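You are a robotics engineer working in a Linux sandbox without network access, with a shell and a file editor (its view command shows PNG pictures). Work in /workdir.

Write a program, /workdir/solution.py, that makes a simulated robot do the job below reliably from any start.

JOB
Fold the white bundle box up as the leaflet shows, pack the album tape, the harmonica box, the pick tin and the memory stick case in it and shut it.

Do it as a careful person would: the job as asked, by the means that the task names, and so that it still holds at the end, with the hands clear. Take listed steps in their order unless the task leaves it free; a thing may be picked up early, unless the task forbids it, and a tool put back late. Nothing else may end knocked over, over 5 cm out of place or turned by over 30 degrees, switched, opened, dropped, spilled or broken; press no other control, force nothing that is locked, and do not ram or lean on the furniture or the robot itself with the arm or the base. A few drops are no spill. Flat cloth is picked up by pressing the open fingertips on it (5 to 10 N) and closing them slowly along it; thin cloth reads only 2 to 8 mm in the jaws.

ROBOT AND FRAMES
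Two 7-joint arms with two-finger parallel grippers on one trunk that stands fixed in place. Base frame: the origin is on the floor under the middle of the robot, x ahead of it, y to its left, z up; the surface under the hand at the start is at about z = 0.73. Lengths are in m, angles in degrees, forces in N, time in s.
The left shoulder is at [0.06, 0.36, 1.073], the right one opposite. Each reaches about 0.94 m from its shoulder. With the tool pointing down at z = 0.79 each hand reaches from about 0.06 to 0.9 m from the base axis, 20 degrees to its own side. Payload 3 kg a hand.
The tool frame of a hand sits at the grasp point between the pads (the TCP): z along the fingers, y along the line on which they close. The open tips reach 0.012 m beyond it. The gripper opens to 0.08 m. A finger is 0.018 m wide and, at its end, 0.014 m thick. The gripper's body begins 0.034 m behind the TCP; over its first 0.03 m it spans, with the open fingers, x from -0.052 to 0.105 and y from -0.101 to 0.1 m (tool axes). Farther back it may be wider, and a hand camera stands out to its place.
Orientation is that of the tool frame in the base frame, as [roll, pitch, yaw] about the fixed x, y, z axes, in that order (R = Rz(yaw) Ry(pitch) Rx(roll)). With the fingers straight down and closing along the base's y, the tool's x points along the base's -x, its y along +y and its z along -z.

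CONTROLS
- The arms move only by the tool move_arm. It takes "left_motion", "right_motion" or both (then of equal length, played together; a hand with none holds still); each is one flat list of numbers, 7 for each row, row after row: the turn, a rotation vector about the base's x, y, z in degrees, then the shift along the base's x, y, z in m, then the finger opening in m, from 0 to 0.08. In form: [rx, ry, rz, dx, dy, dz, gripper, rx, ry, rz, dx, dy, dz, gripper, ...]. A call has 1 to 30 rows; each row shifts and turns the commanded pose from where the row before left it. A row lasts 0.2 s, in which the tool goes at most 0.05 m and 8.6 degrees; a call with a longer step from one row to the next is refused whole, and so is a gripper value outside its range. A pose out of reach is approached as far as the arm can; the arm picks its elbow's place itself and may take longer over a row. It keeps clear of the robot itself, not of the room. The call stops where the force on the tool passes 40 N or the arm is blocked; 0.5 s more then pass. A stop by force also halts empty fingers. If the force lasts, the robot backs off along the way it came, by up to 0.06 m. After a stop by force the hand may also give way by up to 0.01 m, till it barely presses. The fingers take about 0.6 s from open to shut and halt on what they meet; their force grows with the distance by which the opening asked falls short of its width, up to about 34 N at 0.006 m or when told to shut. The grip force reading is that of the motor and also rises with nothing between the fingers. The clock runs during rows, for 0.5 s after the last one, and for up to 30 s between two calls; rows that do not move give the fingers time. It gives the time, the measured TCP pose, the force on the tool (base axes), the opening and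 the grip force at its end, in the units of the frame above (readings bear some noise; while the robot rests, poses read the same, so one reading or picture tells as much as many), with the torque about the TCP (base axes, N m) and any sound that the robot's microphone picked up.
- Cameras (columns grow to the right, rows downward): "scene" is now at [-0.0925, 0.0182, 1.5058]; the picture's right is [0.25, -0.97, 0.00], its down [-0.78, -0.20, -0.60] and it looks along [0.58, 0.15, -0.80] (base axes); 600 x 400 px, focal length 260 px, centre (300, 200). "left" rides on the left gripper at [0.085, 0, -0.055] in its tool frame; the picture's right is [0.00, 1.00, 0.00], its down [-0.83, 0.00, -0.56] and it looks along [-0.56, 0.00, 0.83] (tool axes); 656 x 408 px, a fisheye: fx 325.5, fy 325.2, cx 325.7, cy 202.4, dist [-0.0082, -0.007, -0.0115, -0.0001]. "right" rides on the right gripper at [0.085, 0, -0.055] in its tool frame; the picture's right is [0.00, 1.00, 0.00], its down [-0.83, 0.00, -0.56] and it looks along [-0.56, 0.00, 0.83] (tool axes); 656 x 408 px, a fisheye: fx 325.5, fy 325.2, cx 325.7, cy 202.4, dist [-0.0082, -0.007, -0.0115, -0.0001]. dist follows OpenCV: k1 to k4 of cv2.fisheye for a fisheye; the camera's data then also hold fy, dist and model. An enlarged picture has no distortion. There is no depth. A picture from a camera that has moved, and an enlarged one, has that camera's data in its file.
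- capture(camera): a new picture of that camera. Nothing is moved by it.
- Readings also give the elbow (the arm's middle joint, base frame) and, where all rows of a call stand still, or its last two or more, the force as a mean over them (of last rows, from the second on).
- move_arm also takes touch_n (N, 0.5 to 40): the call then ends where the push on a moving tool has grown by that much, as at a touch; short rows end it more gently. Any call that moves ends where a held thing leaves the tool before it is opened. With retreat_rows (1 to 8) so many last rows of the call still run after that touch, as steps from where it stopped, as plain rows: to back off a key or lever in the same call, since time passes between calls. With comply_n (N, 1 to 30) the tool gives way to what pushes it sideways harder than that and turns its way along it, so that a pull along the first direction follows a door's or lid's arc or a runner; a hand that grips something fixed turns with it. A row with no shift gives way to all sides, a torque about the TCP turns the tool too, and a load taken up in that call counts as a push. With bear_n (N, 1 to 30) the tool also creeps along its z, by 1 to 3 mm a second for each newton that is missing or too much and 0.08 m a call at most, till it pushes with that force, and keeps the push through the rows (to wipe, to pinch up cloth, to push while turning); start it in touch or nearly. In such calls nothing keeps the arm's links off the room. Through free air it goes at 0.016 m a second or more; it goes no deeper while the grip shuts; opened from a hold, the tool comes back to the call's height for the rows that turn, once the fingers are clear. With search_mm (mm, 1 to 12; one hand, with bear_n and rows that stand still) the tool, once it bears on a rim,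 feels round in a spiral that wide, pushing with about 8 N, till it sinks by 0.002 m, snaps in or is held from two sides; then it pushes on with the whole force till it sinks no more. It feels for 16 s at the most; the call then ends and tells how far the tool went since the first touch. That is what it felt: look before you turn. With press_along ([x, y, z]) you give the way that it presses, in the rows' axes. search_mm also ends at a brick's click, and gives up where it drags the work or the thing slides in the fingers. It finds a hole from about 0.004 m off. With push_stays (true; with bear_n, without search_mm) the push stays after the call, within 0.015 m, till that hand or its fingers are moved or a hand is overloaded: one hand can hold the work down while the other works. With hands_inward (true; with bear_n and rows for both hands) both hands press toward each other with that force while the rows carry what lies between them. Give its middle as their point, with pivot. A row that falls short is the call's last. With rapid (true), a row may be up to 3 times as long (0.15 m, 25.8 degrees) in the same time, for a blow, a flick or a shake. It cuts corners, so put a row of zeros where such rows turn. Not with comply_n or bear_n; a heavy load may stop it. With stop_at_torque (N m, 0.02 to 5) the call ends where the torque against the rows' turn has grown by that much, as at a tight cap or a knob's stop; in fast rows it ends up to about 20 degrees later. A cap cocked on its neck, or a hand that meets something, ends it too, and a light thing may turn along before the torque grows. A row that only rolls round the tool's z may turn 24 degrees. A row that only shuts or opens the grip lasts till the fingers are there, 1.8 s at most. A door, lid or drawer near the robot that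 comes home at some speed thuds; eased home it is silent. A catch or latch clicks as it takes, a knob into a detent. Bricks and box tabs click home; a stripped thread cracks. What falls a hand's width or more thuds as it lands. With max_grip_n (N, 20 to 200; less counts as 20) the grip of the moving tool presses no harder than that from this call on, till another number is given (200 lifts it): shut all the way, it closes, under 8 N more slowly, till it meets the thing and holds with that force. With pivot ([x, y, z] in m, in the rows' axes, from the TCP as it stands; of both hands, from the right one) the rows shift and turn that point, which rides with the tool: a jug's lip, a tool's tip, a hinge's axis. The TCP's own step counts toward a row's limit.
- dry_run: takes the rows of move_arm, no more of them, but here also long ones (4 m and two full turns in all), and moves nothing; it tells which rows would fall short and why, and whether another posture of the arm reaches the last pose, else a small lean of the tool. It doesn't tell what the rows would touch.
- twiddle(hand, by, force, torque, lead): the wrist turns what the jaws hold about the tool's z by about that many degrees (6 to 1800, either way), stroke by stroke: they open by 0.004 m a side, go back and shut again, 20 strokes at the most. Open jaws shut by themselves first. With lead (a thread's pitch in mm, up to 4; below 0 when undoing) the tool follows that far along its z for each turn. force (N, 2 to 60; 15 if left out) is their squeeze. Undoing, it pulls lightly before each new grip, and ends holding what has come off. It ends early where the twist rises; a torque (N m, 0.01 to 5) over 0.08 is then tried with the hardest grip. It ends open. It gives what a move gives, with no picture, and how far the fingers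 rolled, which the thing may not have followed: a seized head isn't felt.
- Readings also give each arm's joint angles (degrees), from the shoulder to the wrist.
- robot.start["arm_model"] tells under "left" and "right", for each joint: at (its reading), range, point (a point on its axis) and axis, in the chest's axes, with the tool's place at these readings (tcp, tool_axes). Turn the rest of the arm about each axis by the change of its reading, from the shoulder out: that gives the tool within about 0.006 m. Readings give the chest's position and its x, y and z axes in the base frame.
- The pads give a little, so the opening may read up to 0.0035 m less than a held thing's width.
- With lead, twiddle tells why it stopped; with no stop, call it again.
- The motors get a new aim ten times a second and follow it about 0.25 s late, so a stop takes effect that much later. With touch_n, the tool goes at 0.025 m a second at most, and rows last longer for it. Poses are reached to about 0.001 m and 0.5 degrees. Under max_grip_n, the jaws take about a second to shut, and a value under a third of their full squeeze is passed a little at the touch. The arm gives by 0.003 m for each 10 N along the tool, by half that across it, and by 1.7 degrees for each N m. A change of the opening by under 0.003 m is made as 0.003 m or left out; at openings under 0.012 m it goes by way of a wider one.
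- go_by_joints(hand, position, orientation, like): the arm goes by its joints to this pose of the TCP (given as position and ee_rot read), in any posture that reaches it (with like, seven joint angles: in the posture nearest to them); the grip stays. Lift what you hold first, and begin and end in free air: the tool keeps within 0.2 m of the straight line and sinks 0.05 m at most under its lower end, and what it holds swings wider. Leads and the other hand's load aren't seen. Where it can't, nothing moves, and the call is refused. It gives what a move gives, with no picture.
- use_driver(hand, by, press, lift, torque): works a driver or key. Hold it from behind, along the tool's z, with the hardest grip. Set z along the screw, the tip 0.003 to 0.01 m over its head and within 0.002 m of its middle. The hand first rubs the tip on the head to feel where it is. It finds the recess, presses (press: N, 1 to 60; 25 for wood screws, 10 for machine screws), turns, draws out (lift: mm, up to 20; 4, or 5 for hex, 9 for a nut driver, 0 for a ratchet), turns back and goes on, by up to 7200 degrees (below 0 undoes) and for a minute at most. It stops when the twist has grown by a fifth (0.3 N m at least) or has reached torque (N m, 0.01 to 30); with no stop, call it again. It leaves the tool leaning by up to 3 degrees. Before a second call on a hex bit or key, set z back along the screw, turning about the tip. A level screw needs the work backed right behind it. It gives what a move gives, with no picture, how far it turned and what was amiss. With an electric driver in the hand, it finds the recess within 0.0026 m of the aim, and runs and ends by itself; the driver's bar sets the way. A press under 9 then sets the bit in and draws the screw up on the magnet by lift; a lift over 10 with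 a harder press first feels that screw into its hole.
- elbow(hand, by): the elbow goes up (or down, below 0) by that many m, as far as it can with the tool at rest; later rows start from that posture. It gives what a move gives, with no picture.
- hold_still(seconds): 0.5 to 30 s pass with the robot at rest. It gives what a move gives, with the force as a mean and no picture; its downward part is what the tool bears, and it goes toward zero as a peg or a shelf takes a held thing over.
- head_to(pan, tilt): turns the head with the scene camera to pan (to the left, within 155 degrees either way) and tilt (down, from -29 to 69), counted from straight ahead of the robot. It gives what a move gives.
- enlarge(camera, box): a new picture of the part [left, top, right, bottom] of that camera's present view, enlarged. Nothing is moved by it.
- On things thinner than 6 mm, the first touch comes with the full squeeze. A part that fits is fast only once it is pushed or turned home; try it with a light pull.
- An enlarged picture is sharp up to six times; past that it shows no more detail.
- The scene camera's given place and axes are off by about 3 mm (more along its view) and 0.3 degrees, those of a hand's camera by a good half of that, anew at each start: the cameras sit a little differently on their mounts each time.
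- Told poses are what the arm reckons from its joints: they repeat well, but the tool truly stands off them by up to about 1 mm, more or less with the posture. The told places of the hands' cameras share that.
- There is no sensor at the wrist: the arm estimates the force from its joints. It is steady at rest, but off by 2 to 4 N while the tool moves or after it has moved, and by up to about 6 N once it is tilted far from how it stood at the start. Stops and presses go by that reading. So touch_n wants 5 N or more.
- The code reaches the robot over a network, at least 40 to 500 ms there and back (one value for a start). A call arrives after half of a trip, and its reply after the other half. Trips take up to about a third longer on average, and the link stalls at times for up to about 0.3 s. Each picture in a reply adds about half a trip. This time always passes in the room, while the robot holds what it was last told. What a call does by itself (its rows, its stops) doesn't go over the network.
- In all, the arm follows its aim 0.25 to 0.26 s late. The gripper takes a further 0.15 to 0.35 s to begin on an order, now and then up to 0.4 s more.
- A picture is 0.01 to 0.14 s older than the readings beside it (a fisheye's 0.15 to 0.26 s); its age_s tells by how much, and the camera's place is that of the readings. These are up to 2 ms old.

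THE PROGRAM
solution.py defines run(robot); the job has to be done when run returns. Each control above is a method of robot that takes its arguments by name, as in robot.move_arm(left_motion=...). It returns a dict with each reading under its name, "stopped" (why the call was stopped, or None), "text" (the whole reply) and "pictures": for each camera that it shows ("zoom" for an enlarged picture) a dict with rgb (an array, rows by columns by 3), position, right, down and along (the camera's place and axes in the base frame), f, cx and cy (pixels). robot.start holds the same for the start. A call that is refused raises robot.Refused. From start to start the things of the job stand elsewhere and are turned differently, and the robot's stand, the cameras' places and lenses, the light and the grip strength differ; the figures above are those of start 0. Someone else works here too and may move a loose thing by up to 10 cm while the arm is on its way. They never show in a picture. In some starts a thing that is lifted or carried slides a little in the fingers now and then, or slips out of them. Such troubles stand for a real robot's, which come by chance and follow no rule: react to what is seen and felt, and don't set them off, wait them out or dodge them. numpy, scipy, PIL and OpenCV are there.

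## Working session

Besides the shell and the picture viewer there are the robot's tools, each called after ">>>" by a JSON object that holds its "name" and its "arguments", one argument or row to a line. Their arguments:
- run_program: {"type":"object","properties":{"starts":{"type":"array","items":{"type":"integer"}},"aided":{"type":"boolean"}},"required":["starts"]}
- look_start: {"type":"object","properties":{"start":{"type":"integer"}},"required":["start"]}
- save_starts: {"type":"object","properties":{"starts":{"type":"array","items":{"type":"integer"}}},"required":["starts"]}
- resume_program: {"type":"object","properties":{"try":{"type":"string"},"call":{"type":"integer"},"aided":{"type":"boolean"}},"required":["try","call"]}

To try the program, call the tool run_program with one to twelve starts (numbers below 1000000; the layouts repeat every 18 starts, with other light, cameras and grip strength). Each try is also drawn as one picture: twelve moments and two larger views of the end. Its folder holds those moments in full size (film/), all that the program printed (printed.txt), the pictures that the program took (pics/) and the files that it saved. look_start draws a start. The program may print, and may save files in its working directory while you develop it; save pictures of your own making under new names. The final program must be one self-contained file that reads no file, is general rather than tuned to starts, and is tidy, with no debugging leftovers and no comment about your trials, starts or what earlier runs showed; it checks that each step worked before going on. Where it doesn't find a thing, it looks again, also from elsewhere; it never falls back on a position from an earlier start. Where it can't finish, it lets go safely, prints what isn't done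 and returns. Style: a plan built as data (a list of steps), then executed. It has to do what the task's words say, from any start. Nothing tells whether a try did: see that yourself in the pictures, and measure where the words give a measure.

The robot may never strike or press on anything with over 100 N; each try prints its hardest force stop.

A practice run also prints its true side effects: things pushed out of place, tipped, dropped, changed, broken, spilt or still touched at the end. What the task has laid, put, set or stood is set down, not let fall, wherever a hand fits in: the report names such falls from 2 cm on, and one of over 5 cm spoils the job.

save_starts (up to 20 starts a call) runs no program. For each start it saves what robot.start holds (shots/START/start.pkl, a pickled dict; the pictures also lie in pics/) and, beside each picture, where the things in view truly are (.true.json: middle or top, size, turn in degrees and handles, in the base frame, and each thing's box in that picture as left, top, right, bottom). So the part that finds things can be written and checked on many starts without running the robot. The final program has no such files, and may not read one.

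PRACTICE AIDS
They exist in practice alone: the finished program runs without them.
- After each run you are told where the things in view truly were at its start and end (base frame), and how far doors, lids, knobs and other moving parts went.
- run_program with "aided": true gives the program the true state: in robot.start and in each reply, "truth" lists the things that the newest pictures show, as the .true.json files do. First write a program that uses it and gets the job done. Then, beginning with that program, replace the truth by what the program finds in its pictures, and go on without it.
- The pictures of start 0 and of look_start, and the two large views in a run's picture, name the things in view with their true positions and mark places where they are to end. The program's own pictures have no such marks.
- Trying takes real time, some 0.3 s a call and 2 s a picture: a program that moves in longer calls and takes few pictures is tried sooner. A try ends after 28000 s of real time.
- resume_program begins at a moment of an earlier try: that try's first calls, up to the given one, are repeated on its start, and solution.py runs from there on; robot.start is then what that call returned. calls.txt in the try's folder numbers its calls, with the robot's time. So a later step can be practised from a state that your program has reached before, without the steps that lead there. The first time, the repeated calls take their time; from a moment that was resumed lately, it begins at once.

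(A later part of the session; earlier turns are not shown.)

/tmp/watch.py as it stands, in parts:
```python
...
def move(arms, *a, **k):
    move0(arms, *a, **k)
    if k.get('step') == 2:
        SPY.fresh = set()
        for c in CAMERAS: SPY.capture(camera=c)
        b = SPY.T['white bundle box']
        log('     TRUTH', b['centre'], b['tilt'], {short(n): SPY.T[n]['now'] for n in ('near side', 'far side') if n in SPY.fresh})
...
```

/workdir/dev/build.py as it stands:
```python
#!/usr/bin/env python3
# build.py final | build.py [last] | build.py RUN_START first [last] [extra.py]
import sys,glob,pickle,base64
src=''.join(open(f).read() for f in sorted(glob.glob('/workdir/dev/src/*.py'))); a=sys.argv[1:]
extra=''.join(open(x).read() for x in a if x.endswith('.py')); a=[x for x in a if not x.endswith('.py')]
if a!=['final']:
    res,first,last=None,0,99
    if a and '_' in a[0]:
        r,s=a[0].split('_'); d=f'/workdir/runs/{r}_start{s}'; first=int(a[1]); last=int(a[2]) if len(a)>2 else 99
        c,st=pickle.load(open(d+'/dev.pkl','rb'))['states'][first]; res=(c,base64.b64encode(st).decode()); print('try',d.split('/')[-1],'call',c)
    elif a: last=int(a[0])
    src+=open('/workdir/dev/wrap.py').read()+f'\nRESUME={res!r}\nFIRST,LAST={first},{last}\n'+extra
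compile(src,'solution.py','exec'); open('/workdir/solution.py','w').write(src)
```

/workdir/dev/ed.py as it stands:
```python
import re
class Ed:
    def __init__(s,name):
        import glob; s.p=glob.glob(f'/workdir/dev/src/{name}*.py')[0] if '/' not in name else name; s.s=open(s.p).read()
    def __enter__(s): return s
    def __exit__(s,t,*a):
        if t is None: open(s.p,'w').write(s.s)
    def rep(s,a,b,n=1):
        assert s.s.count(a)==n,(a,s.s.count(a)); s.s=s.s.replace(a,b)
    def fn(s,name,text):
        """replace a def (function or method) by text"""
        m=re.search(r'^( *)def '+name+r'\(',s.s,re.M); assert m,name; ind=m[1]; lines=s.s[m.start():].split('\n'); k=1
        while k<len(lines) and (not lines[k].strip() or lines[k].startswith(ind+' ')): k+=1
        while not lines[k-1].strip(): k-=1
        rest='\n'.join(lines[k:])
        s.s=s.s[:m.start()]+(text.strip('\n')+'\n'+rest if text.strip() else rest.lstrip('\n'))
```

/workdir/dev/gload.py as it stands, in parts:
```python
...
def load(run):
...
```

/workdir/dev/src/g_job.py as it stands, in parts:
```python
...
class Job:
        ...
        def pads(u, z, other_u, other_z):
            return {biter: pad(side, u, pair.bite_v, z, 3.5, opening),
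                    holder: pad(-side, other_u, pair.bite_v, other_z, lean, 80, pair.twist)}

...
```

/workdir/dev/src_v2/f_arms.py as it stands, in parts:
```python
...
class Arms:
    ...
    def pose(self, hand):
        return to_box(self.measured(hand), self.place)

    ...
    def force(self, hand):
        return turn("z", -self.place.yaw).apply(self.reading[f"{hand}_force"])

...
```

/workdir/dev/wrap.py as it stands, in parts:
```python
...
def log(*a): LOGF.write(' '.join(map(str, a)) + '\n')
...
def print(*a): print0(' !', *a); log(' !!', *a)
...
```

>>> {"name": "resume_program", "arguments": {
  "try": "126_start223",
  "call": 53,
  "aided": true
}}

```text
start 223: the program ran to its end; ended at 100 s after 39 calls; force stops 0; side effects: none; picture: runs/127_start223/film.png
truly, at the start (base frame, m): white bundle box middle [0.458, 0.266, 0.731], turned -11.0 degrees; album tape middle [0.531, -0.107, 0.773], turned -95.0 degrees; white bundle box inside top [0.458, 0.268, 0.733], turned -11.0 degrees; harmonica box middle [0.441, -0.098, 0.751], turned -95.0 degrees; pick tin middle [0.361, -0.041, 0.748], turned -95.0 degrees; memory stick case middle [0.352, -0.135, 0.747], turned -95.0 degrees; box leaflet middle [0.748, 0.263, 0.863], turned -91.0 degrees; white bundle box right back ear middle [0.608, 0.351, 0.731], turned to 0.0 degrees (shut 90.0, open 0.0); white bundle box right side middle [0.587, 0.242, 0.731], turned to 0.0 degrees (shut 90.0, open 0.0); white bundle box back wall middle [0.479, 0.377, 0.731], turned to -0.0 degrees (shut 90.0, open 0.0); white bundle box right lid wing middle [0.619, 0.462, 0.731], turned to 0.0 degrees (shut 90.0, open 0.0); white bundle box lid middle [0.499, 0.482, 0.731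], turned to 0.0 degrees (shut 90.0, open 0.0); white bundle box right front ear middle [0.566, 0.131, 0.731], turned to -0.0 degrees (shut 90.0, open 0.0); bundle goods board middle [0.436, -0.098, 0.742], turned -95.0 degrees; white bundle box front wall middle [0.437, 0.156, 0.731], turned to -0.0 degrees (shut 90.0, open 0.0); white bundle box left back ear middle [0.349, 0.401, 0.731], turned to 0.0 degrees (shut 90.0, open 0.0)
truly, at the end (base frame, m): white bundle box middle [0.414, 0.254, 0.732], turned 0.0 degrees; white bundle box inside top [0.414, 0.256, 0.733], turned 0.0 degrees; harmonica box middle [0.441, -0.098, 0.751], turned -95.0 degrees; pick tin middle [0.361, -0.041, 0.748], turned -95.0 degrees; memory stick case middle [0.352, -0.135, 0.747], turned -95.0 degrees; white bundle box left front ear middle [0.283, 0.141, 0.736], turned to 0.0 degrees (shut 90.0, open 0.0); white bundle box right back ear middle [0.544, 0.367, 0.739], turned to 0.0 degrees (shut 90.0, open 0.0); white bundle box right side middle [0.545, 0.255, 0.739], turned to 17.3 degrees (shut 90.0, open 0.0); white bundle box left side middle [0.282, 0.254, 0.736], turned to 11.1 degrees (shut 90.0, open 0.0); white bundle box front wall middle [0.414, 0.142, 0.731], turned to 0.0 degrees (shut 90.0, open 0.0); white bundle box wall top middle [0.414, 0.113, 0.732], turned to 0.2 degrees (shut 90.0, open 0.0); white bundle box back wall middle [0.413, 0.367, 0.732], turned to -0.0 degrees (shut 90.0, open 0.0); white bundle box inner wall middle [0.415, 0.085, 0.732], turned to -0.0 degrees (shut 90.0, open 0.0); white bundle box right lid wing middle [0.534, 0.478, 0.732], turned to 1.1 degrees (shut 90.0, open 0.0); white bundle box right front ear middle [0.545, 0.143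, 0.739], turned to 0.0 degrees (shut 90.0, open 0.0); box leaflet middle [0.748, 0.263, 0.863], turned -91.0 degrees
truly, parts that move: white bundle box right back ear turns from 90 (shut) to 0 (open) degrees: 0 at the start, 0 to 0 on the way, 0 at the end; white bundle box right side turns from 90 (shut) to 0 (open) degrees: 0 at the start, 0 to 41.7 on the way, 17.3 at the end; white bundle box back wall turns from 90 (shut) to 0 (open) degrees: -0 at the start, -0 to 0.6 on the way, -0 at the end; white bundle box right lid wing turns from 90 (shut) to 0 (open) degrees: 0 at the start, 0 to 1.1 on the way, 1.1 at the end; white bundle box lid turns from 90 (shut) to 0 (open) degrees: 0 at the start, 0 to 0 on the way, 0 at the end; white bundle box right front ear turns from 90 (shut) to 0 (open) degrees: -0 at the start, -0 to -0 on the way, 0 at the end; white bundle box front wall turns from 90 (shut) to 0 (open) degrees: -0 at the start, -0 to -0 on the way, 0 at the end; white bundle box left back ear turns from 90 (shut) to 0 (open) degrees: 0 at the start, 0 to 0.1 on the way, 0.1 at the end
END ns=11 fs=17 nfe=0 ffe=0 nbe=0 fbe=0 front=0 top=0 inner=-0 back=-0 lid=0 nw=0 fw=1 flap=0
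```

```bash
cd /workdir; cut -c1-200 runs/127_start223/log.txt
```

```text
== 5 start the near side's crease (call 53)
   54 move t71.8 l p[136.8  71.7  46.4] f[-1.  -0.9  0. ] g80.2/0 r p[-134.4   49.8   44.4] f[-1.  -1.8 -0.7] g74.1/0 
   55 move t73.0 l p[135.2  71.8  21. ] f[ 0.4 -1.1  1.1] g80.2/0 r p[-132.6   50.8   20.3] f[-0.3 -0.6  0. ] g74.1/0 
   56 move t74.3 l p[127.   72.3  18.6] f[0.4 0.1 0.6] g80.2/0 r p[-125.3   50.    16.1] f[-1.  -0.8  0. ] g74.1/0 
   57 move t75.6 l p[126.7  72.1  15.7] f[0.5 0.6 0.8] g80.2/0 r p[-124.3   50.5   14.5] f[-1.7 -2.1  3.4] g74.1/0 
     TRUTH [0.417, 0.254, 0.731] 0 {'ns': 0.0, 'fs': 17.9}
   61 move t77.8 l p[120.7  72.4  16. ] f[1.6 0.8 0.7] g80.2/0 r p[-120.5   50.8   14.6] f[-7.6 -2.7  4.1] g74.9/3 
   62 move t79.5 l p[120.1  71.8  14.4] f[8.2 0.1 8.6] g80.2/0 r p[-120.    51.    14.5] f[-13.2  -3.    3.3] g75.2/6 
     TRUTH [0.416, 0.255, 0.731] 0 {'ns': -0.0, 'fs': 16.6}
   66 move t82.3 l p[121.1  71.8  14.4] f[11.3  0.2  8.1] g80.2/0 r p[-118.4   51.1   23.1] f[-16.3  -1.3  -0.8] g76.0/8 
     TRUTH [0.417, 0.255, 0.735] 2 {'ns': 0.5, 'fs': 18.4}
   70 move t84.8 l p[122.5  72.3  14.5] f[15.7  0.2  6.5] g80.2/0 r p[-116.3   51.4   28.5] f[-19.7  -1.7  -0.5] g76.4/10 
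     TRUTH [0.419, 0.255, 0.736] 3 {'ns': 2.8, 'fs': 19.4}
   74 move t87.3 l p[123.   72.3  14.6] f[17.   0.2  6.3] g80.2/0 r p[-115.    51.9   35.1] f[-20.5  -2.7  -0.3] g76.4/10 
     TRUTH [0.419, 0.255, 0.737] 3 {'ns': 9.6, 'fs': 19.6}
   78 move t89.5 l p[123.3  72.1  14.6] f[17.7  0.1  6. ] g80.2/0 r p[-113.2   52.    39.7] f[-21.4  -1.5  -0.5] g76.4/10 
     TRUTH [0.419, 0.255, 0.736] 3 {'ns': 16.2, 'fs': 19.6}
   82 move t92.3 l p[118.2  72.   14.8] f[4.7 0.1 2.4] g80.2/0 r p[-120.9   50.3   30.6] f[-1.8  0.  -1.1] g74.5/1 
   83 move t93.6 l p[121.1  71.7  16.7] f[-1.6  0.1 -0.5] g80.2/0 r p[-122.9   50.3   31. ] f[ 1.1 -1.3 -0.8] g74.1/0 
   84 move t95.3 l p[137.3  71.7  24.6] f[-0.1 -0.9 -0.4] g80.2/0 r p[-134.7   50.1   26.6] f[-0.  -0.1 -0.6] g74.1/0 
   85 move t96.1 l p[136.4  72.4  55.7] f[-1.3 -0.1 -0.7] g80.2/0 r p[-135.1   50.    53.6] f[-0.4  0.7 -1.8] g74.1/0 
   86 move t98.2 l p[136.6  71.9  56.6] f[-0.4 -0.2  0.1] g80.2/0 r p[-138.2 -125.    61.5] f[-0.2 -1.2 -0.2] g60.4/0 
   LOOK n111-0 d0.3 1s 89 err -1.2 -0.1 yaw 0.3/0 ns=8~3/11
```

```bash
cd /workdir; cat > /tmp/cr.py <<'E'
import re,glob,sys
import numpy as np
from collections import defaultdict
R=defaultdict(list)
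for f in sorted(glob.glob('runs/1[012][0-9]_start*/log.txt')):
    step=None; mv=[]
    for l in open(f):
        if l.startswith('=='): step=int(l.split()[1]); mv=[]
        elif ' move ' in l and step in(4,5,21,22):
            n=[np.array(x.split(),float) for x in re.findall(r'\[([^\]]*)\]',l)[:4]]; mv.append(n)
        elif 'LOOK' in l and step in(4,5,21,22):
            m=re.search(r'(?:fs|ns|fw|nw)=(-?\d+)~(\d+)/(-?\d+|\?)',l)
            if len(mv)in(14,15) and m:
                sp=lambda n:n[0][0]-n[2][0]
                b=0 if step in(4,21) else 2
                R[step].append((round(sp(mv[5])-sp(mv[9]),1),m[3],round(abs(mv[9][b+1][0])),round(mv[9][b+1][2]),round(mv[9][b][2]),f.split('/')[1]))
            mv=[]
for s in R:
    r=sorted(R[s]); print('step',s,len(r),'median',r[len(r)//2][0])
    for x in r[:14]: print('  ',x)
E
python3 /tmp/cr.py
```

```text
step 4 15 median 12.6
   (np.float64(11.6), '17', 15, 5, 47, '124_start4')
   (np.float64(11.9), '17', 15, 7, 47, '124_start112')
   (np.float64(11.9), '17', 15, 9, 47, '124_start19')
   (np.float64(12.0), '17', 16, 8, 48, '126_start216')
   (np.float64(12.1), '17', 18, 8, 48, '121_start112')
   (np.float64(12.2), '18', 16, 7, 48, '126_start226')
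   (np.float64(12.4), '18', 16, 6, 48, '121_start116')
   (np.float64(12.6), '18', 14, 9, 48, '121_start23')
   (np.float64(13.0), '18', 16, 8, 48, '126_start223')
   (np.float64(13.0), '18', 17, 7, 48, '121_start115')
   (np.float64(13.7), '18', 16, 8, 49, '121_start114')
   (np.float64(20.1), '8', 3, 0, 42, '124_start25')
   (np.float64(20.9), '13', 0, 0, 42, '120_start110')
   (np.float64(22.6), '11', 1, -1, 42, '121_start110')
step 5 21 median 7.9
   (np.float64(0.6), '8', 1, -1, 24, '120_start115')
   (np.float64(1.1), '10', 2, 0, 25, '120_start112')
   (np.float64(3.0), '1', 21, 0, 38, '126_start223')
   (np.float64(3.3), '1', 22, -1, 39, '126_start223')
   (np.float64(3.6), '11', 21, 0, 40, '127_start223')
   (np.float64(4.0), '1', 22, -1, 38, '126_start223')
   (np.float64(4.3), '10', 21, 2, 40, '124_start25')
   (np.float64(5.2), '14', 17, 1, 39, '126_start223')
   (np.float64(7.4), '0', 0, 0, 36, '120_start115')
   (np.float64(7.7), '12', 18, 3, 39, '126_start226')
   (np.float64(7.9), '12', 14, 3, 42, '124_start4')
   (np.float64(8.4), '13', 18, 6, 42, '124_start19')
   (np.float64(8.6), '13', 15, 3, 43, '124_start112')
   (np.float64(9.0), '13', 15, 4, 41, '124_start22')
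step 21 9 median 10.2
   (np.float64(9.2), '17', 15, 5, 41, '121_start112')
   (np.float64(9.3), '18', 14, 6, 41, '126_start223')
   (np.float64(9.5), '18', 16, 5, 41, '126_start226')
   (np.float64(9.9), '18', 14, 7, 42, '121_start116')
   (np.float64(10.2), '17', 16, 10, 42, '121_start23')
   (np.float64(18.4), '11', 0, 1, 36, '121_start114')
   (np.float64(20.2), '12', 2, 0, 37, '121_start115')
   (np.float64(20.5), '11', 1, -1, 36, '126_start216')
   (np.float64(21.3), '13', 0, 0, 37, '121_start110')
step 22 9 median 5.9
   (np.float64(5.5), '10', 19, 3, 35, '121_start115')
   (np.float64(5.7), '11', 19, 3, 35, '121_start112')
   (np.float64(5.7), '12', 18, 3, 36, '126_start223')
   (np.float64(5.9), '11', 20, 2, 34, '126_start226')
   (np.float64(5.9), '12', 19, 1, 35, '121_start110')
   (np.float64(6.0), '12', 19, 4, 35, '126_start216')
   (np.float64(6.1), '12', 18, 6, 36, '121_start114')
   (np.float64(6.5), '12', 17, 4, 35, '121_start116')
   (np.float64(6.7), '12', 17, 5, 35, '121_start23')
```

```bash
cd /workdir/dev; cat > /tmp/e.py <<'E'
import sys; sys.path.insert(0,'/workdir/dev')
from ed import Ed
with Ed('g_') as e:
    e.rep('''        for z in pair.width * np.array([0.18, 0.3, 0.41, 0.51]):
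            u += shortening - np.clip((pair.squeeze - side * arms.force(biter)[0]) / 1.8, -3, 3)
''','''        flat = span()
        for rise, more in ((0.18, 0), (0.3, 0), (0.41, 0), (0.51, 0), (0.59, 2), (0.66, 5)):
            if more and flat - span() > pair.width / 7:
                break
            z = rise * pair.width
            u += shortening - np.clip((pair.squeeze + more - side * arms.force(biter)[0]) / 1.8, -3, 3)
''')
    e.rep('''        arms.move(**pads(edge + 13, 30, edge + 13, 30))
''','''        def span():
            return arms.pose("left").point[0] - arms.pose("right").point[0]

        arms.move(**pads(edge + 13, 30, edge + 13, 30))
''')
E
python3 /tmp/e.py; python3 build.py 126_223 5 5
```

```text
try 126_start223 call 53
```

>>> {"name": "resume_program", "arguments": {
  "try": "126_start223",
  "call": 53,
  "aided": true
}}

```text
start 223: the program ran to its end; ended at 186 s after 68 calls; force stops 0; side effects: none; picture: runs/128_start223/film.png
truly, at the start (base frame, m): white bundle box middle [0.458, 0.266, 0.731], turned -11.0 degrees; album tape middle [0.531, -0.107, 0.773], turned -95.0 degrees; white bundle box inside top [0.458, 0.268, 0.733], turned -11.0 degrees; harmonica box middle [0.441, -0.098, 0.751], turned -95.0 degrees; pick tin middle [0.361, -0.041, 0.748], turned -95.0 degrees; memory stick case middle [0.352, -0.135, 0.747], turned -95.0 degrees; box leaflet middle [0.748, 0.263, 0.863], turned -91.0 degrees; white bundle box right back ear middle [0.608, 0.351, 0.731], turned to 0.0 degrees (shut 90.0, open 0.0); white bundle box right side middle [0.587, 0.242, 0.731], turned to 0.0 degrees (shut 90.0, open 0.0); white bundle box back wall middle [0.479, 0.377, 0.731], turned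 to -0.0 degrees (shut 90.0, open 0.0); white bundle box right lid wing middle [0.619, 0.462, 0.731], turned to 0.0 degrees (shut 90.0, open 0.0); white bundle box lid middle [0.499, 0.482, 0.731], turned to 0.0 degrees (shut 90.0, open 0.0); white bundle box right front ear middle [0.566, 0.131, 0.731], turned to -0.0 degrees (shut 90.0, open 0.0); bundle goods board middle [0.436, -0.098, 0.742], turned -95.0 degrees; white bundle box front wall middle [0.437, 0.156, 0.731], turned to -0.0 degrees (shut 90.0, open 0.0); white bundle box left back ear middle [0.349, 0.401, 0.731], turned to 0.0 degrees (shut 90.0, open 0.0)
truly, at the end (base frame, m): white bundle box middle [0.412, 0.255, 0.731], turned 0.0 degrees; white bundle box inside top [0.412, 0.257, 0.733], turned 0.0 degrees; harmonica box middle [0.441, -0.098, 0.751], turned -95.0 degrees; pick tin middle [0.361, -0.041, 0.748], turned -95.0 degrees; memory stick case middle [0.352, -0.135, 0.747], turned -95.0 degrees; white bundle box left front ear middle [0.282, 0.142, 0.741], turned to -0.0 degrees (shut 90.0, open 0.0); white bundle box right back ear middle [0.542, 0.368, 0.739], turned to 0.0 degrees (shut 90.0, open 0.0); white bundle box right side middle [0.543, 0.256, 0.739], turned to 17.3 degrees (shut 90.0, open 0.0); white bundle box left side middle [0.281, 0.254, 0.741], turned to 21.0 degrees (shut 90.0, open 0.0); white bundle box front wall middle [0.413, 0.143, 0.731], turned to -0.0 degrees (shut 90.0, open 0.0); white bundle box wall top middle [0.413, 0.114, 0.732], turned to 0.2 degrees (shut 90.0, open 0.0); white bundle box back wall middle [0.411, 0.368, 0.731], turned to 0.0 degrees (shut 90.0, open 0.0); white bundle box inner wall middle [0.413, 0.086, 0.732], turned to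 -0.0 degrees (shut 90.0, open 0.0); white bundle box right lid wing middle [0.532, 0.479, 0.732], turned to 1.2 degrees (shut 90.0, open 0.0); white bundle box right front ear middle [0.543, 0.144, 0.739], turned to 0.0 degrees (shut 90.0, open 0.0); box leaflet middle [0.748, 0.263, 0.863], turned -91.0 degrees
truly, parts that move: white bundle box right back ear turns from 90 (shut) to 0 (open) degrees: 0 at the start, 0 to 0 on the way, 0 at the end; white bundle box right side turns from 90 (shut) to 0 (open) degrees: 0 at the start, 0 to 21 on the way, 17.3 at the end; white bundle box back wall turns from 90 (shut) to 0 (open) degrees: -0 at the start, -0.1 to 0.8 on the way, 0 at the end; white bundle box right lid wing turns from 90 (shut) to 0 (open) degrees: 0 at the start, 0 to 1.2 on the way, 1.2 at the end; white bundle box lid turns from 90 (shut) to 0 (open) degrees: 0 at the start, -0.1 to 0 on the way, -0 at the end; white bundle box right front ear turns from 90 (shut) to 0 (open) degrees: -0 at the start, -0 to -0 on the way, 0 at the end; white bundle box front wall turns from 90 (shut) to 0 (open) degrees: -0 at the start, -0 to -0 on the way, -0 at the end; white bundle box left back ear turns from 90 (shut) to 0 (open) degrees: 0 at the start, 0 to 0.1 on the way, -0 at the end
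5 TROUBLE at call 65
 ! raise the sides: a hand does not get there
 ! start the near side's crease: the card has sprung back
END ns=21 fs=17 nfe=-0 ffe=0 nbe=-0 fbe=0 front=-0 top=0 inner=-0 back=0 lid=-0 nw=0 fw=1 flap=0
```

>>> {"name": "resume_program", "arguments": {
  "try": "126_start223",
  "call": 53,
  "aided": true
}}

```text
start 223: the program ran to its end; ended at 221 s after 89 calls; force stops 0; side effects: none; picture: runs/129_start223/film.png
truly, at the start (base frame, m): white bundle box middle [0.458, 0.266, 0.731], turned -11.0 degrees; album tape middle [0.531, -0.107, 0.773], turned -95.0 degrees; white bundle box inside top [0.458, 0.268, 0.733], turned -11.0 degrees; harmonica box middle [0.441, -0.098, 0.751], turned -95.0 degrees; pick tin middle [0.361, -0.041, 0.748], turned -95.0 degrees; memory stick case middle [0.352, -0.135, 0.747], turned -95.0 degrees; box leaflet middle [0.748, 0.263, 0.863], turned -91.0 degrees; white bundle box right back ear middle [0.608, 0.351, 0.731], turned to 0.0 degrees (shut 90.0, open 0.0); white bundle box right side middle [0.587, 0.242, 0.731], turned to 0.0 degrees (shut 90.0, open 0.0); white bundle box back wall middle [0.479, 0.377, 0.731], turned to -0.0 degrees (shut 90.0, open 0.0); white bundle box right lid wing middle [0.619, 0.462, 0.731], turned to 0.0 degrees (shut 90.0, open 0.0); white bundle box lid middle [0.499, 0.482, 0.731], turned to 0.0 degrees (shut 90.0, open 0.0); white bundle box right front ear middle [0.566, 0.131, 0.731], turned to -0.0 degrees (shut 90.0, open 0.0); bundle goods board middle [0.436, -0.098, 0.742], turned -95.0 degrees; white bundle box front wall middle [0.437, 0.156, 0.731], turned to -0.0 degrees (shut 90.0, open 0.0); white bundle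 box left back ear middle [0.349, 0.401, 0.731], turned to 0.0 degrees (shut 90.0, open 0.0)
truly, at the end (base frame, m): white bundle box middle [0.412, 0.256, 0.732], turned 0.0 degrees; white bundle box inside top [0.412, 0.257, 0.733], turned 0.0 degrees; harmonica box middle [0.441, -0.098, 0.751], turned -95.0 degrees; pick tin middle [0.361, -0.041, 0.748], turned -95.0 degrees; memory stick case middle [0.352, -0.135, 0.747], turned -95.0 degrees; white bundle box left front ear middle [0.282, 0.143, 0.74], turned to -0.0 degrees (shut 90.0, open 0.0); white bundle box right back ear middle [0.542, 0.368, 0.739], turned to 0.0 degrees (shut 90.0, open 0.0); white bundle box right side middle [0.543, 0.256, 0.739], turned to 18.0 degrees (shut 90.0, open 0.0); white bundle box left side middle [0.281, 0.255, 0.74], turned to 18.7 degrees (shut 90.0, open 0.0); white bundle box back wall middle [0.411, 0.368, 0.732], turned to -0.0 degrees (shut 90.0, open 0.0); white bundle box front wall middle [0.412, 0.143, 0.731], turned to -0.0 degrees (shut 90.0, open 0.0); white bundle box wall top middle [0.412, 0.114, 0.732], turned to 0.2 degrees (shut 90.0, open 0.0); white bundle box inner wall middle [0.412, 0.086, 0.732], turned to -0.0 degrees (shut 90.0, open 0.0); white bundle box right lid wing middle [0.533, 0.479, 0.732], turned to 1.2 degrees (shut 90.0, open 0.0); white bundle box right front ear middle [0.543, 0.144, 0.739], turned to 0.0 degrees (shut 90.0, open 0.0); box leaflet middle [0.748, 0.263, 0.863], turned -91.0 degrees
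truly, parts that move: white bundle box right back ear turns from 90 (shut) to 0 (open) degrees: 0 at the start, 0 to 0 on the way, 0 at the end; white bundle box right side turns from 90 (shut) to 0 (open) degrees: 0 at the start, 0 to 21 on the way, 18 at the end; white bundle box back wall turns from 90 (shut) to 0 (open) degrees: -0 at the start, -0.1 to 0.8 on the way, -0 at the end; white bundle box right lid wing turns from 90 (shut) to 0 (open) degrees: 0 at the start, 0 to 1.2 on the way, 1.2 at the end; white bundle box lid turns from 90 (shut) to 0 (open) degrees: 0 at the start, -0.1 to 0.1 on the way, 0 at the end; white bundle box right front ear turns from 90 (shut) to 0 (open) degrees: -0 at the start, -0 to -0 on the way, 0 at the end; white bundle box front wall turns from 90 (shut) to 0 (open) degrees: -0 at the start, -0 to -0 on the way, -0 at the end; white bundle box left back ear turns from 90 (shut) to 0 (open) degrees: 0 at the start, 0 to 0.1 on the way, -0 at the end
5 TROUBLE at call 65
 ! raise the sides: a hand does not get there
 ! start the near side's crease: the card has sprung back
 ! start the near side's crease: the card has sprung back
END ns=19 fs=18 nfe=-0 ffe=0 nbe=-0 fbe=0 front=-0 top=0 inner=-0 back=-0 lid=0 nw=0 fw=1 flap=0
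```

```bash
cd /workdir; for r in 128 129; do cut -c1-200 runs/${r}_start223/log.txt | sed -n '7,30p'; done
```

```text
   59 move t78.6 l p[120.1  71.9  14.4] f[11.9 -1.2  4.8] g80.2/0 r p[-120.2   51.1   14.1] f[-11.9  -3.4   2.6] g75.2/6 
   60 move t80.7 l p[120.3  71.9  14.5] f[12.9 -1.1  5.3] g80.2/0 r p[-119.4   51.4   22.2] f[-15.2  -2.7  -1.6] g76.0/8 
   61 move t82.4 l p[121.6  72.1  14.9] f[17.1 -0.7  5.1] g80.2/0 r p[-117.1   51.9   28.5] f[-19.1  -2.6  -1. ] g76.4/10 
   62 move t84.0 l p[122.1  72.4  15.1] f[18.8 -0.9  5.4] g80.2/0 r p[-115.4   52.4   34.7] f[-20.9  -1.4   0.1] g76.8/11 
   63 move t85.5 l p[122.6  72.3  15.3] f[19.9 -1.4  5.1] g80.2/0 r p[-113.7   52.9   38.7] f[-20.4  -1.4   0.1] g76.8/11 
   64 move t87.0 l p[122.8  72.2  15.6] f[19.8 -1.1  5.7] g80.2/0 r p[-113.6   52.4   39. ] f[-19.9  -0.7   0.3] g76.8/10 
   STRAY 64 right False [-17.1   2.3  -6.6] 20
   65 move t88.7 l p[122.8  72.2  15.6] f[20.2 -1.1  5.1] g80.2/0 r p[-113.6   52.3   39. ] f[-19.8  -0.9   0.2] g76.8/11 
   STRAY 65 right True [-23.    2.2 -10.2] 20
 @ ['take_step:1655', 'take_step:1522', 'start_crease:1024', 'move:655'] a hand does not get there
 !! raise the sides: a hand does not get there
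   66 move t89.9 l p[122.4  72.2  15.6] f[19.  -1.   5.5] g80.2/0 r p[-112.3   52.4   38.9] f[-18.   -0.4  -0.4] g80.2/2 right hand out of reach, approached as far as the arm can: row 3 (row 3: the ar
   67 move t90.8 l p[121.8  72.1  15. ] f[-0.4 -1.   0. ] g80.2/0 r p[-112.    52.5   38.9] f[ 0.3 -0.6 -1.6] g79.4/0 stopped in row 1 (left hand): the arm was blocked (hand on something outside); the
   68 move t94.5 l p[124.   72.4 190. ] f[ 0.3 -0.3  0.2] g80.2/0 r p[-112.3   52.5   38.8] f[ 0.4 -0.9 -1.1] g79.4/0 
   69 move t97.8 l p[124.3  72.  189.9] f[ 0.3 -0.3  0.6] g80.2/0 r p[-65.   52.5 160.5] f[ 0.4 -2.1 -2.1] g79.4/0 right hand out of reach, approached as far as the arm can: row 13 (row 13: the arm wo
   70 move t100.4 l p[124.2  72.5 190.1] f[-0.1 -0.3  0.2] g80.2/0 r p[-64.6  51.3 189.3] f[ 0.2 -1.2 -0.6] g79.4/0 
   71 go_b t106.7 l p[ 70.  250.  249.9] f[-0.6 -1.  -0.5] g80.2/0 r p[-64.8  51.8 189.4] f[ 1.5 -0.8  0.2] g79.4/0 
   72 move t108.1 l p[ 70.1 250.2 249.7] f[-0.5 -0.9 -0.4] g60.0/0 r p[-64.7  51.9 189.3] f[ 1.6 -0.8  0.2] g79.4/0 
   73 go_b t110.6 l p[ 70.1 249.9 250. ] f[-0.6 -0.8 -0.9] g60.0/0 r p[ -29.9 -130.3  210.3] f[ 0.1 -0.8 -1.4] g79.4/0 
   74 move t112.0 l p[ 69.9 250.  250. ] f[-0.6 -0.7 -0.4] g60.0/0 r p[ -30.5 -129.2  210. ] f[ 0.3 -1.2 -1.6] g59.7/0 
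   LOOK n272-4 d0.3 8s 77 err -0.2 -0.3 yaw 0.1/0 ns=0~9/0 fs=17~1/?
== 3 reach the sides (call 77)
   78 go_b t127.1 l p[133.5  49.9 100.6] f[-1.6 -0.9  0.6] g60.0/0 r p[ -30.8 -130.1  209.9] f[-0.  -1.9 -0.5] g59.7/0 
   79 move t128.5 l p[133.   49.8 100.6] f[-1.3 -1.   0.7] g76.0/0 r p[ -30.9 -130.1  210. ] f[-0.  -1.9 -0.6] g59.7/0 
   59 move t78.6 l p[120.1  71.9  14.4] f[11.9 -1.2  4.8] g80.2/0 r p[-120.2   51.1   14.1] f[-11.9  -3.4   2.6] g75.2/6 
   60 move t80.7 l p[120.3  71.9  14.5] f[12.9 -1.1  5.3] g80.2/0 r p[-119.4   51.4   22.2] f[-15.2  -2.7  -1.6] g76.0/8 
   61 move t82.4 l p[121.6  72.1  14.9] f[17.1 -0.7  5.1] g80.2/0 r p[-117.1   51.9   28.5] f[-19.1  -2.6  -1. ] g76.4/10 
   62 move t84.0 l p[122.1  72.4  15.1] f[18.8 -0.9  5.4] g80.2/0 r p[-115.4   52.4   34.7] f[-20.9  -1.4   0.1] g76.8/11 
   63 move t85.5 l p[122.6  72.3  15.3] f[19.9 -1.3  5.1] g80.2/0 r p[-113.7   52.9   38.7] f[-20.6  -1.3   0.2] g76.8/11 
   64 move t87.0 l p[122.8  72.2  15.6] f[19.8 -1.1  5.7] g80.2/0 r p[-113.6   52.4   39. ] f[-19.9  -0.7   0.3] g76.8/10 
   STRAY 64 right False [-17.    2.3  -6.6] 20
   65 move t88.7 l p[122.8  72.2  15.6] f[20.2 -1.2  5.1] g80.2/0 r p[-113.6   52.3   39. ] f[-20.   -0.8   0.2] g76.8/11 
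   STRAY 65 right True [-22.9   2.2 -10.2] 20
 @ ['take_step:1655', 'take_step:1522', 'start_crease:1024', 'move:655'] a hand does not get there
 !! raise the sides: a hand does not get there
   66 move t89.9 l p[122.4  72.2  15.6] f[19.  -1.   5.5] g80.2/0 r p[-112.3   52.4   38.9] f[-18.   -0.4  -0.4] g80.2/2 right hand out of reach, approached as far as the arm can: row 3 (row 3: the ar
   67 move t90.8 l p[121.9  72.1  15. ] f[-0.2 -0.9  0. ] g80.2/0 r p[-112.    52.4   38.8] f[ 0.6 -0.6 -1.6] g79.4/0 stopped in row 1 (left hand): the arm was blocked (hand on something outside); the
   68 move t94.5 l p[124.   72.5 190. ] f[ 0.3 -0.2  0.2] g80.2/0 r p[-112.3   52.5   38.7] f[ 0.8 -0.6 -0.5] g79.4/0 
   69 move t97.8 l p[124.3  72.1 190. ] f[ 0.5 -0.3  0.5] g80.2/0 r p[-65.3  52.4 160.3] f[-0.  -2.  -2.1] g79.4/0 right hand out of reach, approached as far as the arm can: row 13 (row 13: the arm wo
   70 move t100.4 l p[124.3  72.1 190. ] f[-0.4  0.1  0.5] g80.2/0 r p[-64.3  51.9 189.3] f[-0.1 -1.3 -0.8] g79.4/0 
   71 go_b t106.7 l p[ 70.1 249.8 250.1] f[-0.8 -1.  -0.4] g80.2/0 r p[-64.4  51.8 190.6] f[ 0.2 -1.1 -0.3] g79.4/0 
   72 move t108.1 l p[ 70.  250.  249.9] f[-1.2 -1.1 -0.9] g60.0/0 r p[-64.4  51.9 190.5] f[ 0.3 -1.  -0.4] g79.4/0 
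   73 go_b t110.6 l p[ 70.1 249.9 250. ] f[-1.4 -1.2 -0.8] g60.0/0 r p[ -29.9 -130.4  210. ] f[-0.3 -1.2 -1.5] g79.4/0 
   74 move t112.0 l p[ 70.1 250.1 249.9] f[-1.3 -1.  -0.7] g60.0/0 r p[ -30.1 -129.4  209.9] f[ 0.2 -1.5 -1.4] g59.7/0 
   LOOK n279-3 d0.3 9s 77 err -0.3 -0.2 yaw 0.1/0 ns=0~9/0 fs=16~1/?
== 3 reach the sides (call 77)
   78 go_b t128.7 l p[133.   50.2 100.4] f[0.2 0.9 0.1] g60.0/0 r p[ -30.7 -130.1  209.9] f[-0.1 -2.3  0.6] g59.7/0 
   79 move t130.1 l p[133.5  50.3 100.3] f[-0.4  0.1 -0.4] g76.0/0 r p[ -30.6 -130.3  209.8] f[-0.1 -2.3  0.8] g59.7/0 
```

```bash
cd /workdir; grep -E "^   (66|69) " runs/128_start223/log.txt | cut -c130-; python3 - <<'E'
import pickle,numpy as np
d=pickle.load(open('/workdir/runs/128_start223/dev.pkl','rb'))
for c,j in d['joints']:
    if 54<=c<=70 or c>100: print(c,j['right_position'],j['right_joint angles'],j['right_elbow'],j['left_elbow'])
E
cut -c1-200 runs/128_start223/log.txt | sed -n '30,80p'
```

```text
nd out of reach, approached as far as the arm can: row 3 (row 3: the arm would meet the other arm; short by 0.013 m and 0.0 degrees)
 of reach, approached as far as the arm can: row 13 (row 13: the arm would meet the other arm; short by 0.014 m and 0.0 degrees)
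54 [0.2816, 0.3042, 0.7748] [62.1, 50.5, 11.7, 88.6, -18.6, 42.0, -6.9] [0.1831, -0.0909, 1.2121] [0.2701, 0.4729, 1.2971]
55 [0.2834, 0.3038, 0.7507] [62.4, 53.5, 11.2, 87.2, -19.1, 40.4, -6.6] [0.1859, -0.0851, 1.1961] [0.2839, 0.474, 1.2809]
56 [0.2911, 0.3038, 0.7461] [61.9, 54.4, 11.1, 86.2, -19.1, 40.5, -7.3] [0.1891, -0.084, 1.1909] [0.283, 0.473, 1.283]
57 [0.2913, 0.3041, 0.7444] [61.8, 54.7, 11.2, 86.0, -19.0, 40.4, -7.6] [0.1901, -0.084, 1.19] [0.2848, 0.4741, 1.281]
58 [0.2952, 0.3045, 0.7443] [61.5, 54.9, 11.2, 85.7, -18.9, 40.4, -7.9] [0.1922, -0.0842, 1.1891] [0.2819, 0.473, 1.2839]
59 [0.2956, 0.3046, 0.7441] [61.3, 55.0, 11.4, 85.5, -18.8, 40.5, -8.2] [0.1919, -0.0839, 1.1878] [0.283, 0.4718, 1.2838]
60 [0.2964, 0.3049, 0.7522] [61.2, 54.1, 11.5, 85.7, -18.6, 41.2, -8.2] [0.1918, -0.0862, 1.1931] [0.283, 0.4718, 1.2838]
61 [0.2987, 0.3054, 0.7585] [60.8, 53.6, 11.8, 85.7, -18.4, 41.8, -8.7] [0.193, -0.0881, 1.1961] [0.2829, 0.4718, 1.283]
62 [0.3004, 0.3059, 0.7647] [60.5, 53.0, 12.1, 85.7, -18.2, 42.4, -9.1] [0.1929, -0.09, 1.199] [0.2829, 0.4718, 1.283]
63 [0.3021, 0.3064, 0.7687] [60.3, 52.8, 12.2, 85.5, -18.1, 42.8, -9.3] [0.1941, -0.09, 1.2] [0.2829, 0.4718, 1.283]
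64 [0.3022, 0.3059, 0.769] [60.3, 52.6, 12.2, 85.7, -18.1, 42.8, -9.3] [0.194, -0.0911, 1.2009] [0.2829, 0.4718, 1.283]
65 [0.3022, 0.3058, 0.769] [60.3, 52.6, 12.2, 85.7, -18.1, 42.7, -9.3] [0.194, -0.0911, 1.2009] [0.2829, 0.4718, 1.283]
66 [0.3035, 0.3059, 0.7689] [60.4, 52.7, 12.0, 85.6, -18.2, 42.9, -9.2] [0.193, -0.09, 1.2] [0.2831, 0.4719, 1.284]
67 [0.3038, 0.306, 0.7689] [60.3, 52.7, 12.1, 85.6, -18.2, 42.9, -9.3] [0.1941, -0.0912, 1.1999] [0.2831, 0.4719, 1.284]
68 [0.3035, 0.306, 0.7688] [60.4, 52.7, 12.0, 85.6, -18.2, 42.8, -9.2] [0.1941, -0.0912, 1.1999] [0.1639, 0.4041, 1.3799]
69 [0.3508, 0.3062, 0.8905] [55.9, 43.5, 14.4, 82.4, -15.4, 54.9, -15.1] [0.198, -0.1201, 1.247] [0.164, 0.405, 1.3789]
70 [0.3512, 0.305, 0.9193] [55.5, 41.1, 15.0, 82.2, -14.8, 57.6, -15.5] [0.194, -0.1269, 1.2588] [0.1609, 0.3599, 1.3839]
101 [0.2791, 0.3033, 0.7732] [62.8, 50.3, 10.9, 89.2, -17.2, 41.4, -7.2] [0.181, -0.091, 1.2129] [0.269, 0.471, 1.298]
102 [0.2814, 0.3037, 0.7489] [63.1, 53.3, 10.4, 87.8, -17.8, 39.5, -7.0] [0.184, -0.0841, 1.1971] [0.283, 0.4771, 1.2811]
103 [0.2889, 0.3034, 0.7446] [62.6, 54.2, 10.3, 86.8, -17.8, 39.6, -7.7] [0.1868, -0.084, 1.1919] [0.2832, 0.476, 1.2819]
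104 [0.2889, 0.3036, 0.744] [62.5, 54.3, 10.4, 86.7, -17.7, 39.5, -7.8] [0.1869, -0.084, 1.191] [0.2842, 0.4762, 1.28]
105 [0.2943, 0.3039, 0.744] [61.9, 54.7, 10.6, 85.9, -17.4, 40.2, -8.6] [0.1901, -0.0841, 1.1892] [0.2821, 0.4752, 1.2828]
106 [0.295, 0.3041, 0.7441] [61.7, 54.9, 10.8, 85.6, -17.3, 40.4, -9.1] [0.1909, -0.0839, 1.1879] [0.2821, 0.474, 1.284]
107 [0.2976, 0.304, 0.7522] [61.6, 53.9, 10.8, 86.0, -17.3, 40.8, -9.2] [0.191, -0.0859, 1.1937] [0.2822, 0.4754, 1.284]
108 [0.3013, 0.3045, 0.7595] [61.1, 53.4, 11.1, 85.9, -17.1, 41.6, -9.9] [0.1921, -0.088, 1.197] [0.2819, 0.4749, 1.283]
109 [0.3064, 0.3042, 0.7671] [60.5, 52.8, 11.3, 85.7, -16.8, 42.3, -10.5] [0.1942, -0.09, 1.2001] [0.2819, 0.4749, 1.283]
110 [0.3092, 0.3047, 0.7699] [60.3, 52.6, 11.4, 85.6, -16.7, 42.6, -10.8] [0.1939, -0.0909, 1.201] [0.2819, 0.4749, 1.283]
111 [0.2926, 0.3032, 0.7583] [62.0, 52.7, 10.7, 87.3, -17.7, 40.6, -8.1] [0.1869, -0.087, 1.2] [0.281, 0.4741, 1.2851]
112 [0.2891, 0.3035, 0.7584] [62.3, 52.5, 10.7, 87.6, -17.7, 40.5, -7.7] [0.186, -0.087, 1.201] [0.2812, 0.4748, 1.284]
113 [0.2764, 0.3035, 0.7535] [63.2, 52.5, 10.6, 88.5, -18.0, 39.6, -6.5] [0.1821, -0.085, 1.201] [0.282, 0.475, 1.2831]
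114 [0.2769, 0.3027, 0.7813] [62.6, 49.2, 11.3, 90.0, -17.5, 41.5, -6.8] [0.1801, -0.0928, 1.2179] [0.263, 0.471, 1.303]
115 [0.2732, 0.1284, 0.7883] [50.6, 28.3, 13.9, 129.3, -16.9, 23.7, -11.7] [0.1839, -0.177, 1.3129] [0.263, 0.4719, 1.303]
   79 move t128.5 l p[133.   49.8 100.6] f[-1.3 -1.   0.7] g76.0/0 r p[ -30.9 -130.1  210. ] f[-0.  -1.9 -0.6] g59.7/0 
   80 go_b t130.7 l p[133.2  50.  100.8] f[-0.9 -0.7  0.9] g76.0/0 r p[-143.1  -58.3   98.1] f[ 0.4  0.3 -1.1] g59.7/0 
   81 move t131.6 l p[133.3  49.9 100.7] f[-0.9 -0.8  0.9] g76.0/0 r p[-141.4  -59.    97. ] f[-0.1  0.2 -0.8] g59.7/0 
   82 move t132.9 l p[133.2  50.  100.8] f[-0.6 -1.3  1.5] g76.0/0 r p[-141.7   30.    61.6] f[-1.1 -1.4 -0.9] g59.7/0 
== 4 start the far side's crease (call 82)
== 5 start the near side's crease (call 82)
   83 move t134.1 l p[136.2  71.8  46.5] f[-1.   0.   0.4] g80.2/0 r p[-134.6   49.8   45.4] f[ 0.3 -2.  -0.1] g73.3/0 
   84 move t135.4 l p[134.2  72.3  21. ] f[-0.7 -0.3  0.7] g80.2/0 r p[-131.9   50.    19.9] f[ 0.4 -1.4 -2.7] g73.3/0 
   85 move t136.7 l p[127.2  72.5  17. ] f[-0.6 -0.9  0.4] g80.2/0 r p[-123.9   49.6   16. ] f[-0.6 -1.1 -2. ] g73.3/0 
   86 move t138.0 l p[126.2  71.7  15.2] f[-1.  -0.8  1.6] g80.2/0 r p[-124.1   49.7   14.5] f[-1.1 -2.3  1.7] g73.3/0 
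   87 move t139.5 l p[120.4  72.6  15.6] f[ 2.7 -0.6  1.6] g80.2/0 r p[-120.1   50.3   14.3] f[-8.3 -2.5  3.1] g74.1/2 
   88 move t141.2 l p[120.2  72.2  14.1] f[10.9 -0.9  8.1] g80.2/0 r p[-119.7   50.6   14.1] f[-15.3  -5.7   4.2] g75.2/6 
   89 move t143.2 l p[120.4  72.2  14.3] f[11.6 -1.1  8.9] g80.2/0 r p[-119.1   50.5   22.5] f[-17.1  -1.5  -2.1] g75.6/8 
   90 move t144.9 l p[121.9  72.7  14.6] f[15.6 -0.7  8.2] g80.2/1 r p[-116.6   50.8   28.2] f[-18.7  -2.2  -1.6] g76.0/10 
   91 move t146.6 l p[122.7  72.6  14.8] f[17.9 -0.6  7.3] g80.2/1 r p[-114.9   50.9   33.9] f[-21.1  -2.1   0.3] g76.4/11 
   92 move t148.0 l p[122.6  72.4  14.4] f[17.8 -1.2  6.1] g80.2/0 r p[-110.    51.1   40.1] f[-16.3  -2.8   3.4] g75.2/8 
   93 move t150.1 l p[118.7  72.3  14.5] f[ 6.8 -0.   4.8] g80.2/0 r p[-120.7   49.9   30.1] f[-3.5 -1.5 -1.3] g73.7/2 
   94 move t151.5 l p[120.3  72.3  15.7] f[-2.1 -0.1 -1. ] g80.2/0 r p[-121.7   48.8   30.3] f[-0.6 -2.  -1.5] g73.3/0 
   95 move t153.2 l p[136.8  72.7  23.6] f[-0.8 -0.8  0.1] g80.2/0 r p[-134.    49.6   25.7] f[-0.2 -3.2 -1.7] g73.3/0 
   96 move t154.1 l p[136.5  73.3  55.3] f[-0.6  0.5  0.2] g80.2/0 r p[-133.9   49.    52.7] f[-0.4 -0.5 -1.7] g73.3/0 
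   97 move t155.9 l p[136.4  72.8  55.5] f[-0.7  0.   0. ] g80.2/0 r p[-138.4 -126.    60.3] f[-0.1 -1.6 -1. ] g59.7/0 
   LOOK n109-0 d0.3 2s 100 err -0.6 -0.4 yaw 0.3/0 ns=0~6/12
 !! start the near side's crease: the card has sprung back
   101 move t160.8 l p[136.8  72.8  46.1] f[ 0.2 -1.1  0.8] g80.2/0 r p[-135.1   49.4   43.2] f[-0.  -2.  -0.9] g73.3/0 
   102 move t162.1 l p[134.6  72.7  20.2] f[-0.9 -1.8  0.2] g80.2/0 r p[-132.8   49.8   18.9] f[ 0.9 -2.3 -0.1] g73.3/0 
   103 move t163.4 l p[127.3  72.6  17. ] f[-0.6 -1.6 -0.6] g80.2/0 r p[-125.3   49.4   14.6] f[-0.2 -2.1 -0.9] g73.3/0 
   104 move t164.6 l p[127.5  72.9  15.1] f[-0.8 -0.7  1.2] g79.8/0 r p[-125.3   49.6   14. ] f[-0.3 -1.2  2.5] g73.7/0 
   105 move t166.1 l p[120.4  72.8  15.2] f[ 0.5 -1.7  0.9] g80.2/0 r p[-119.9   49.9   14. ] f[-4.6 -2.8  4.4] g74.1/2 
   106 move t167.8 l p[119.8  72.7  14.2] f[ 8.1 -2.2  7.8] g80.2/0 r p[-119.2   50.1   14.1] f[-11.3  -2.9   4.9] g74.9/5 
   107 move t169.9 l p[119.9  72.7  14.3] f[ 8.2 -2.4  8.3] g80.2/0 r p[-116.6   50.    22.2] f[-12.1  -1.7   0.1] g75.2/6 
   108 move t171.6 l p[120.   72.7  14.3] f[ 8.8 -2.6  8.2] g80.2/0 r p[-112.9   50.5   29.5] f[-15.9  -3.9   2.2] g75.2/8 
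   109 move t173.3 l p[120.   72.7  14.3] f[ 8.9 -2.5  8.2] g80.2/0 r p[-107.8   50.1   37.1] f[-16.   -3.2   4.8] g75.2/7 
   110 move t174.9 l p[120.   72.6  14.3] f[ 9.  -2.6  8.3] g80.2/0 r p[-105.    50.6   39.9] f[-15.1  -3.5   5.7] g75.2/7 
   111 move t177.4 l p[117.9  72.8  14.6] f[ 3.3 -0.9  3.8] g80.2/0 r p[-121.6   49.2   28.3] f[-0.5 -1.5 -0.1] g73.3/0 
   STRAY 111 right False [-2.7 -0.8 -4.2] 2
   112 move t178.7 l p[120.7  72.8  15.9] f[-0.5 -0.9 -1.4] g80.2/0 r p[-125.1   49.5   28.4] f[-0.  -1.5 -1. ] g73.3/0 
   STRAY 112 right False [-2.7 -0.5 -4.1] 2
   113 move t180.3 l p[137.5  72.6  24.2] f[-2.8 -1.   0. ] g80.2/0 r p[-137.8   49.6   23.5] f[ 0.9 -0.2 -0.4] g73.3/0 
   STRAY 113 right False [-3.4 -0.4 -4. ] 1
   114 move t181.4 l p[137.4  72.7  55.8] f[-1.1  0.2 -0.3] g80.2/0 r p[-137.3   48.8   51.3] f[-0.  -1.5 -1.1] g73.3/0 
   STRAY 114 right False [-2.9 -1.2 -4.2] 2
   115 move t183.3 l p[137.3  72.8  55.5] f[-1.1  0.4 -0.3] g80.2/0 r p[-141.8 -125.5   58.3] f[ 0.1 -2.2 -1. ] g59.7/0 
   STRAY 115 right False [-4.3 -0.5 -4.2] 2
   LOOK n106-0 d0.3 1s 118 err -1.7 -0.1 yaw 0.2/0 ns=18~3/21
```

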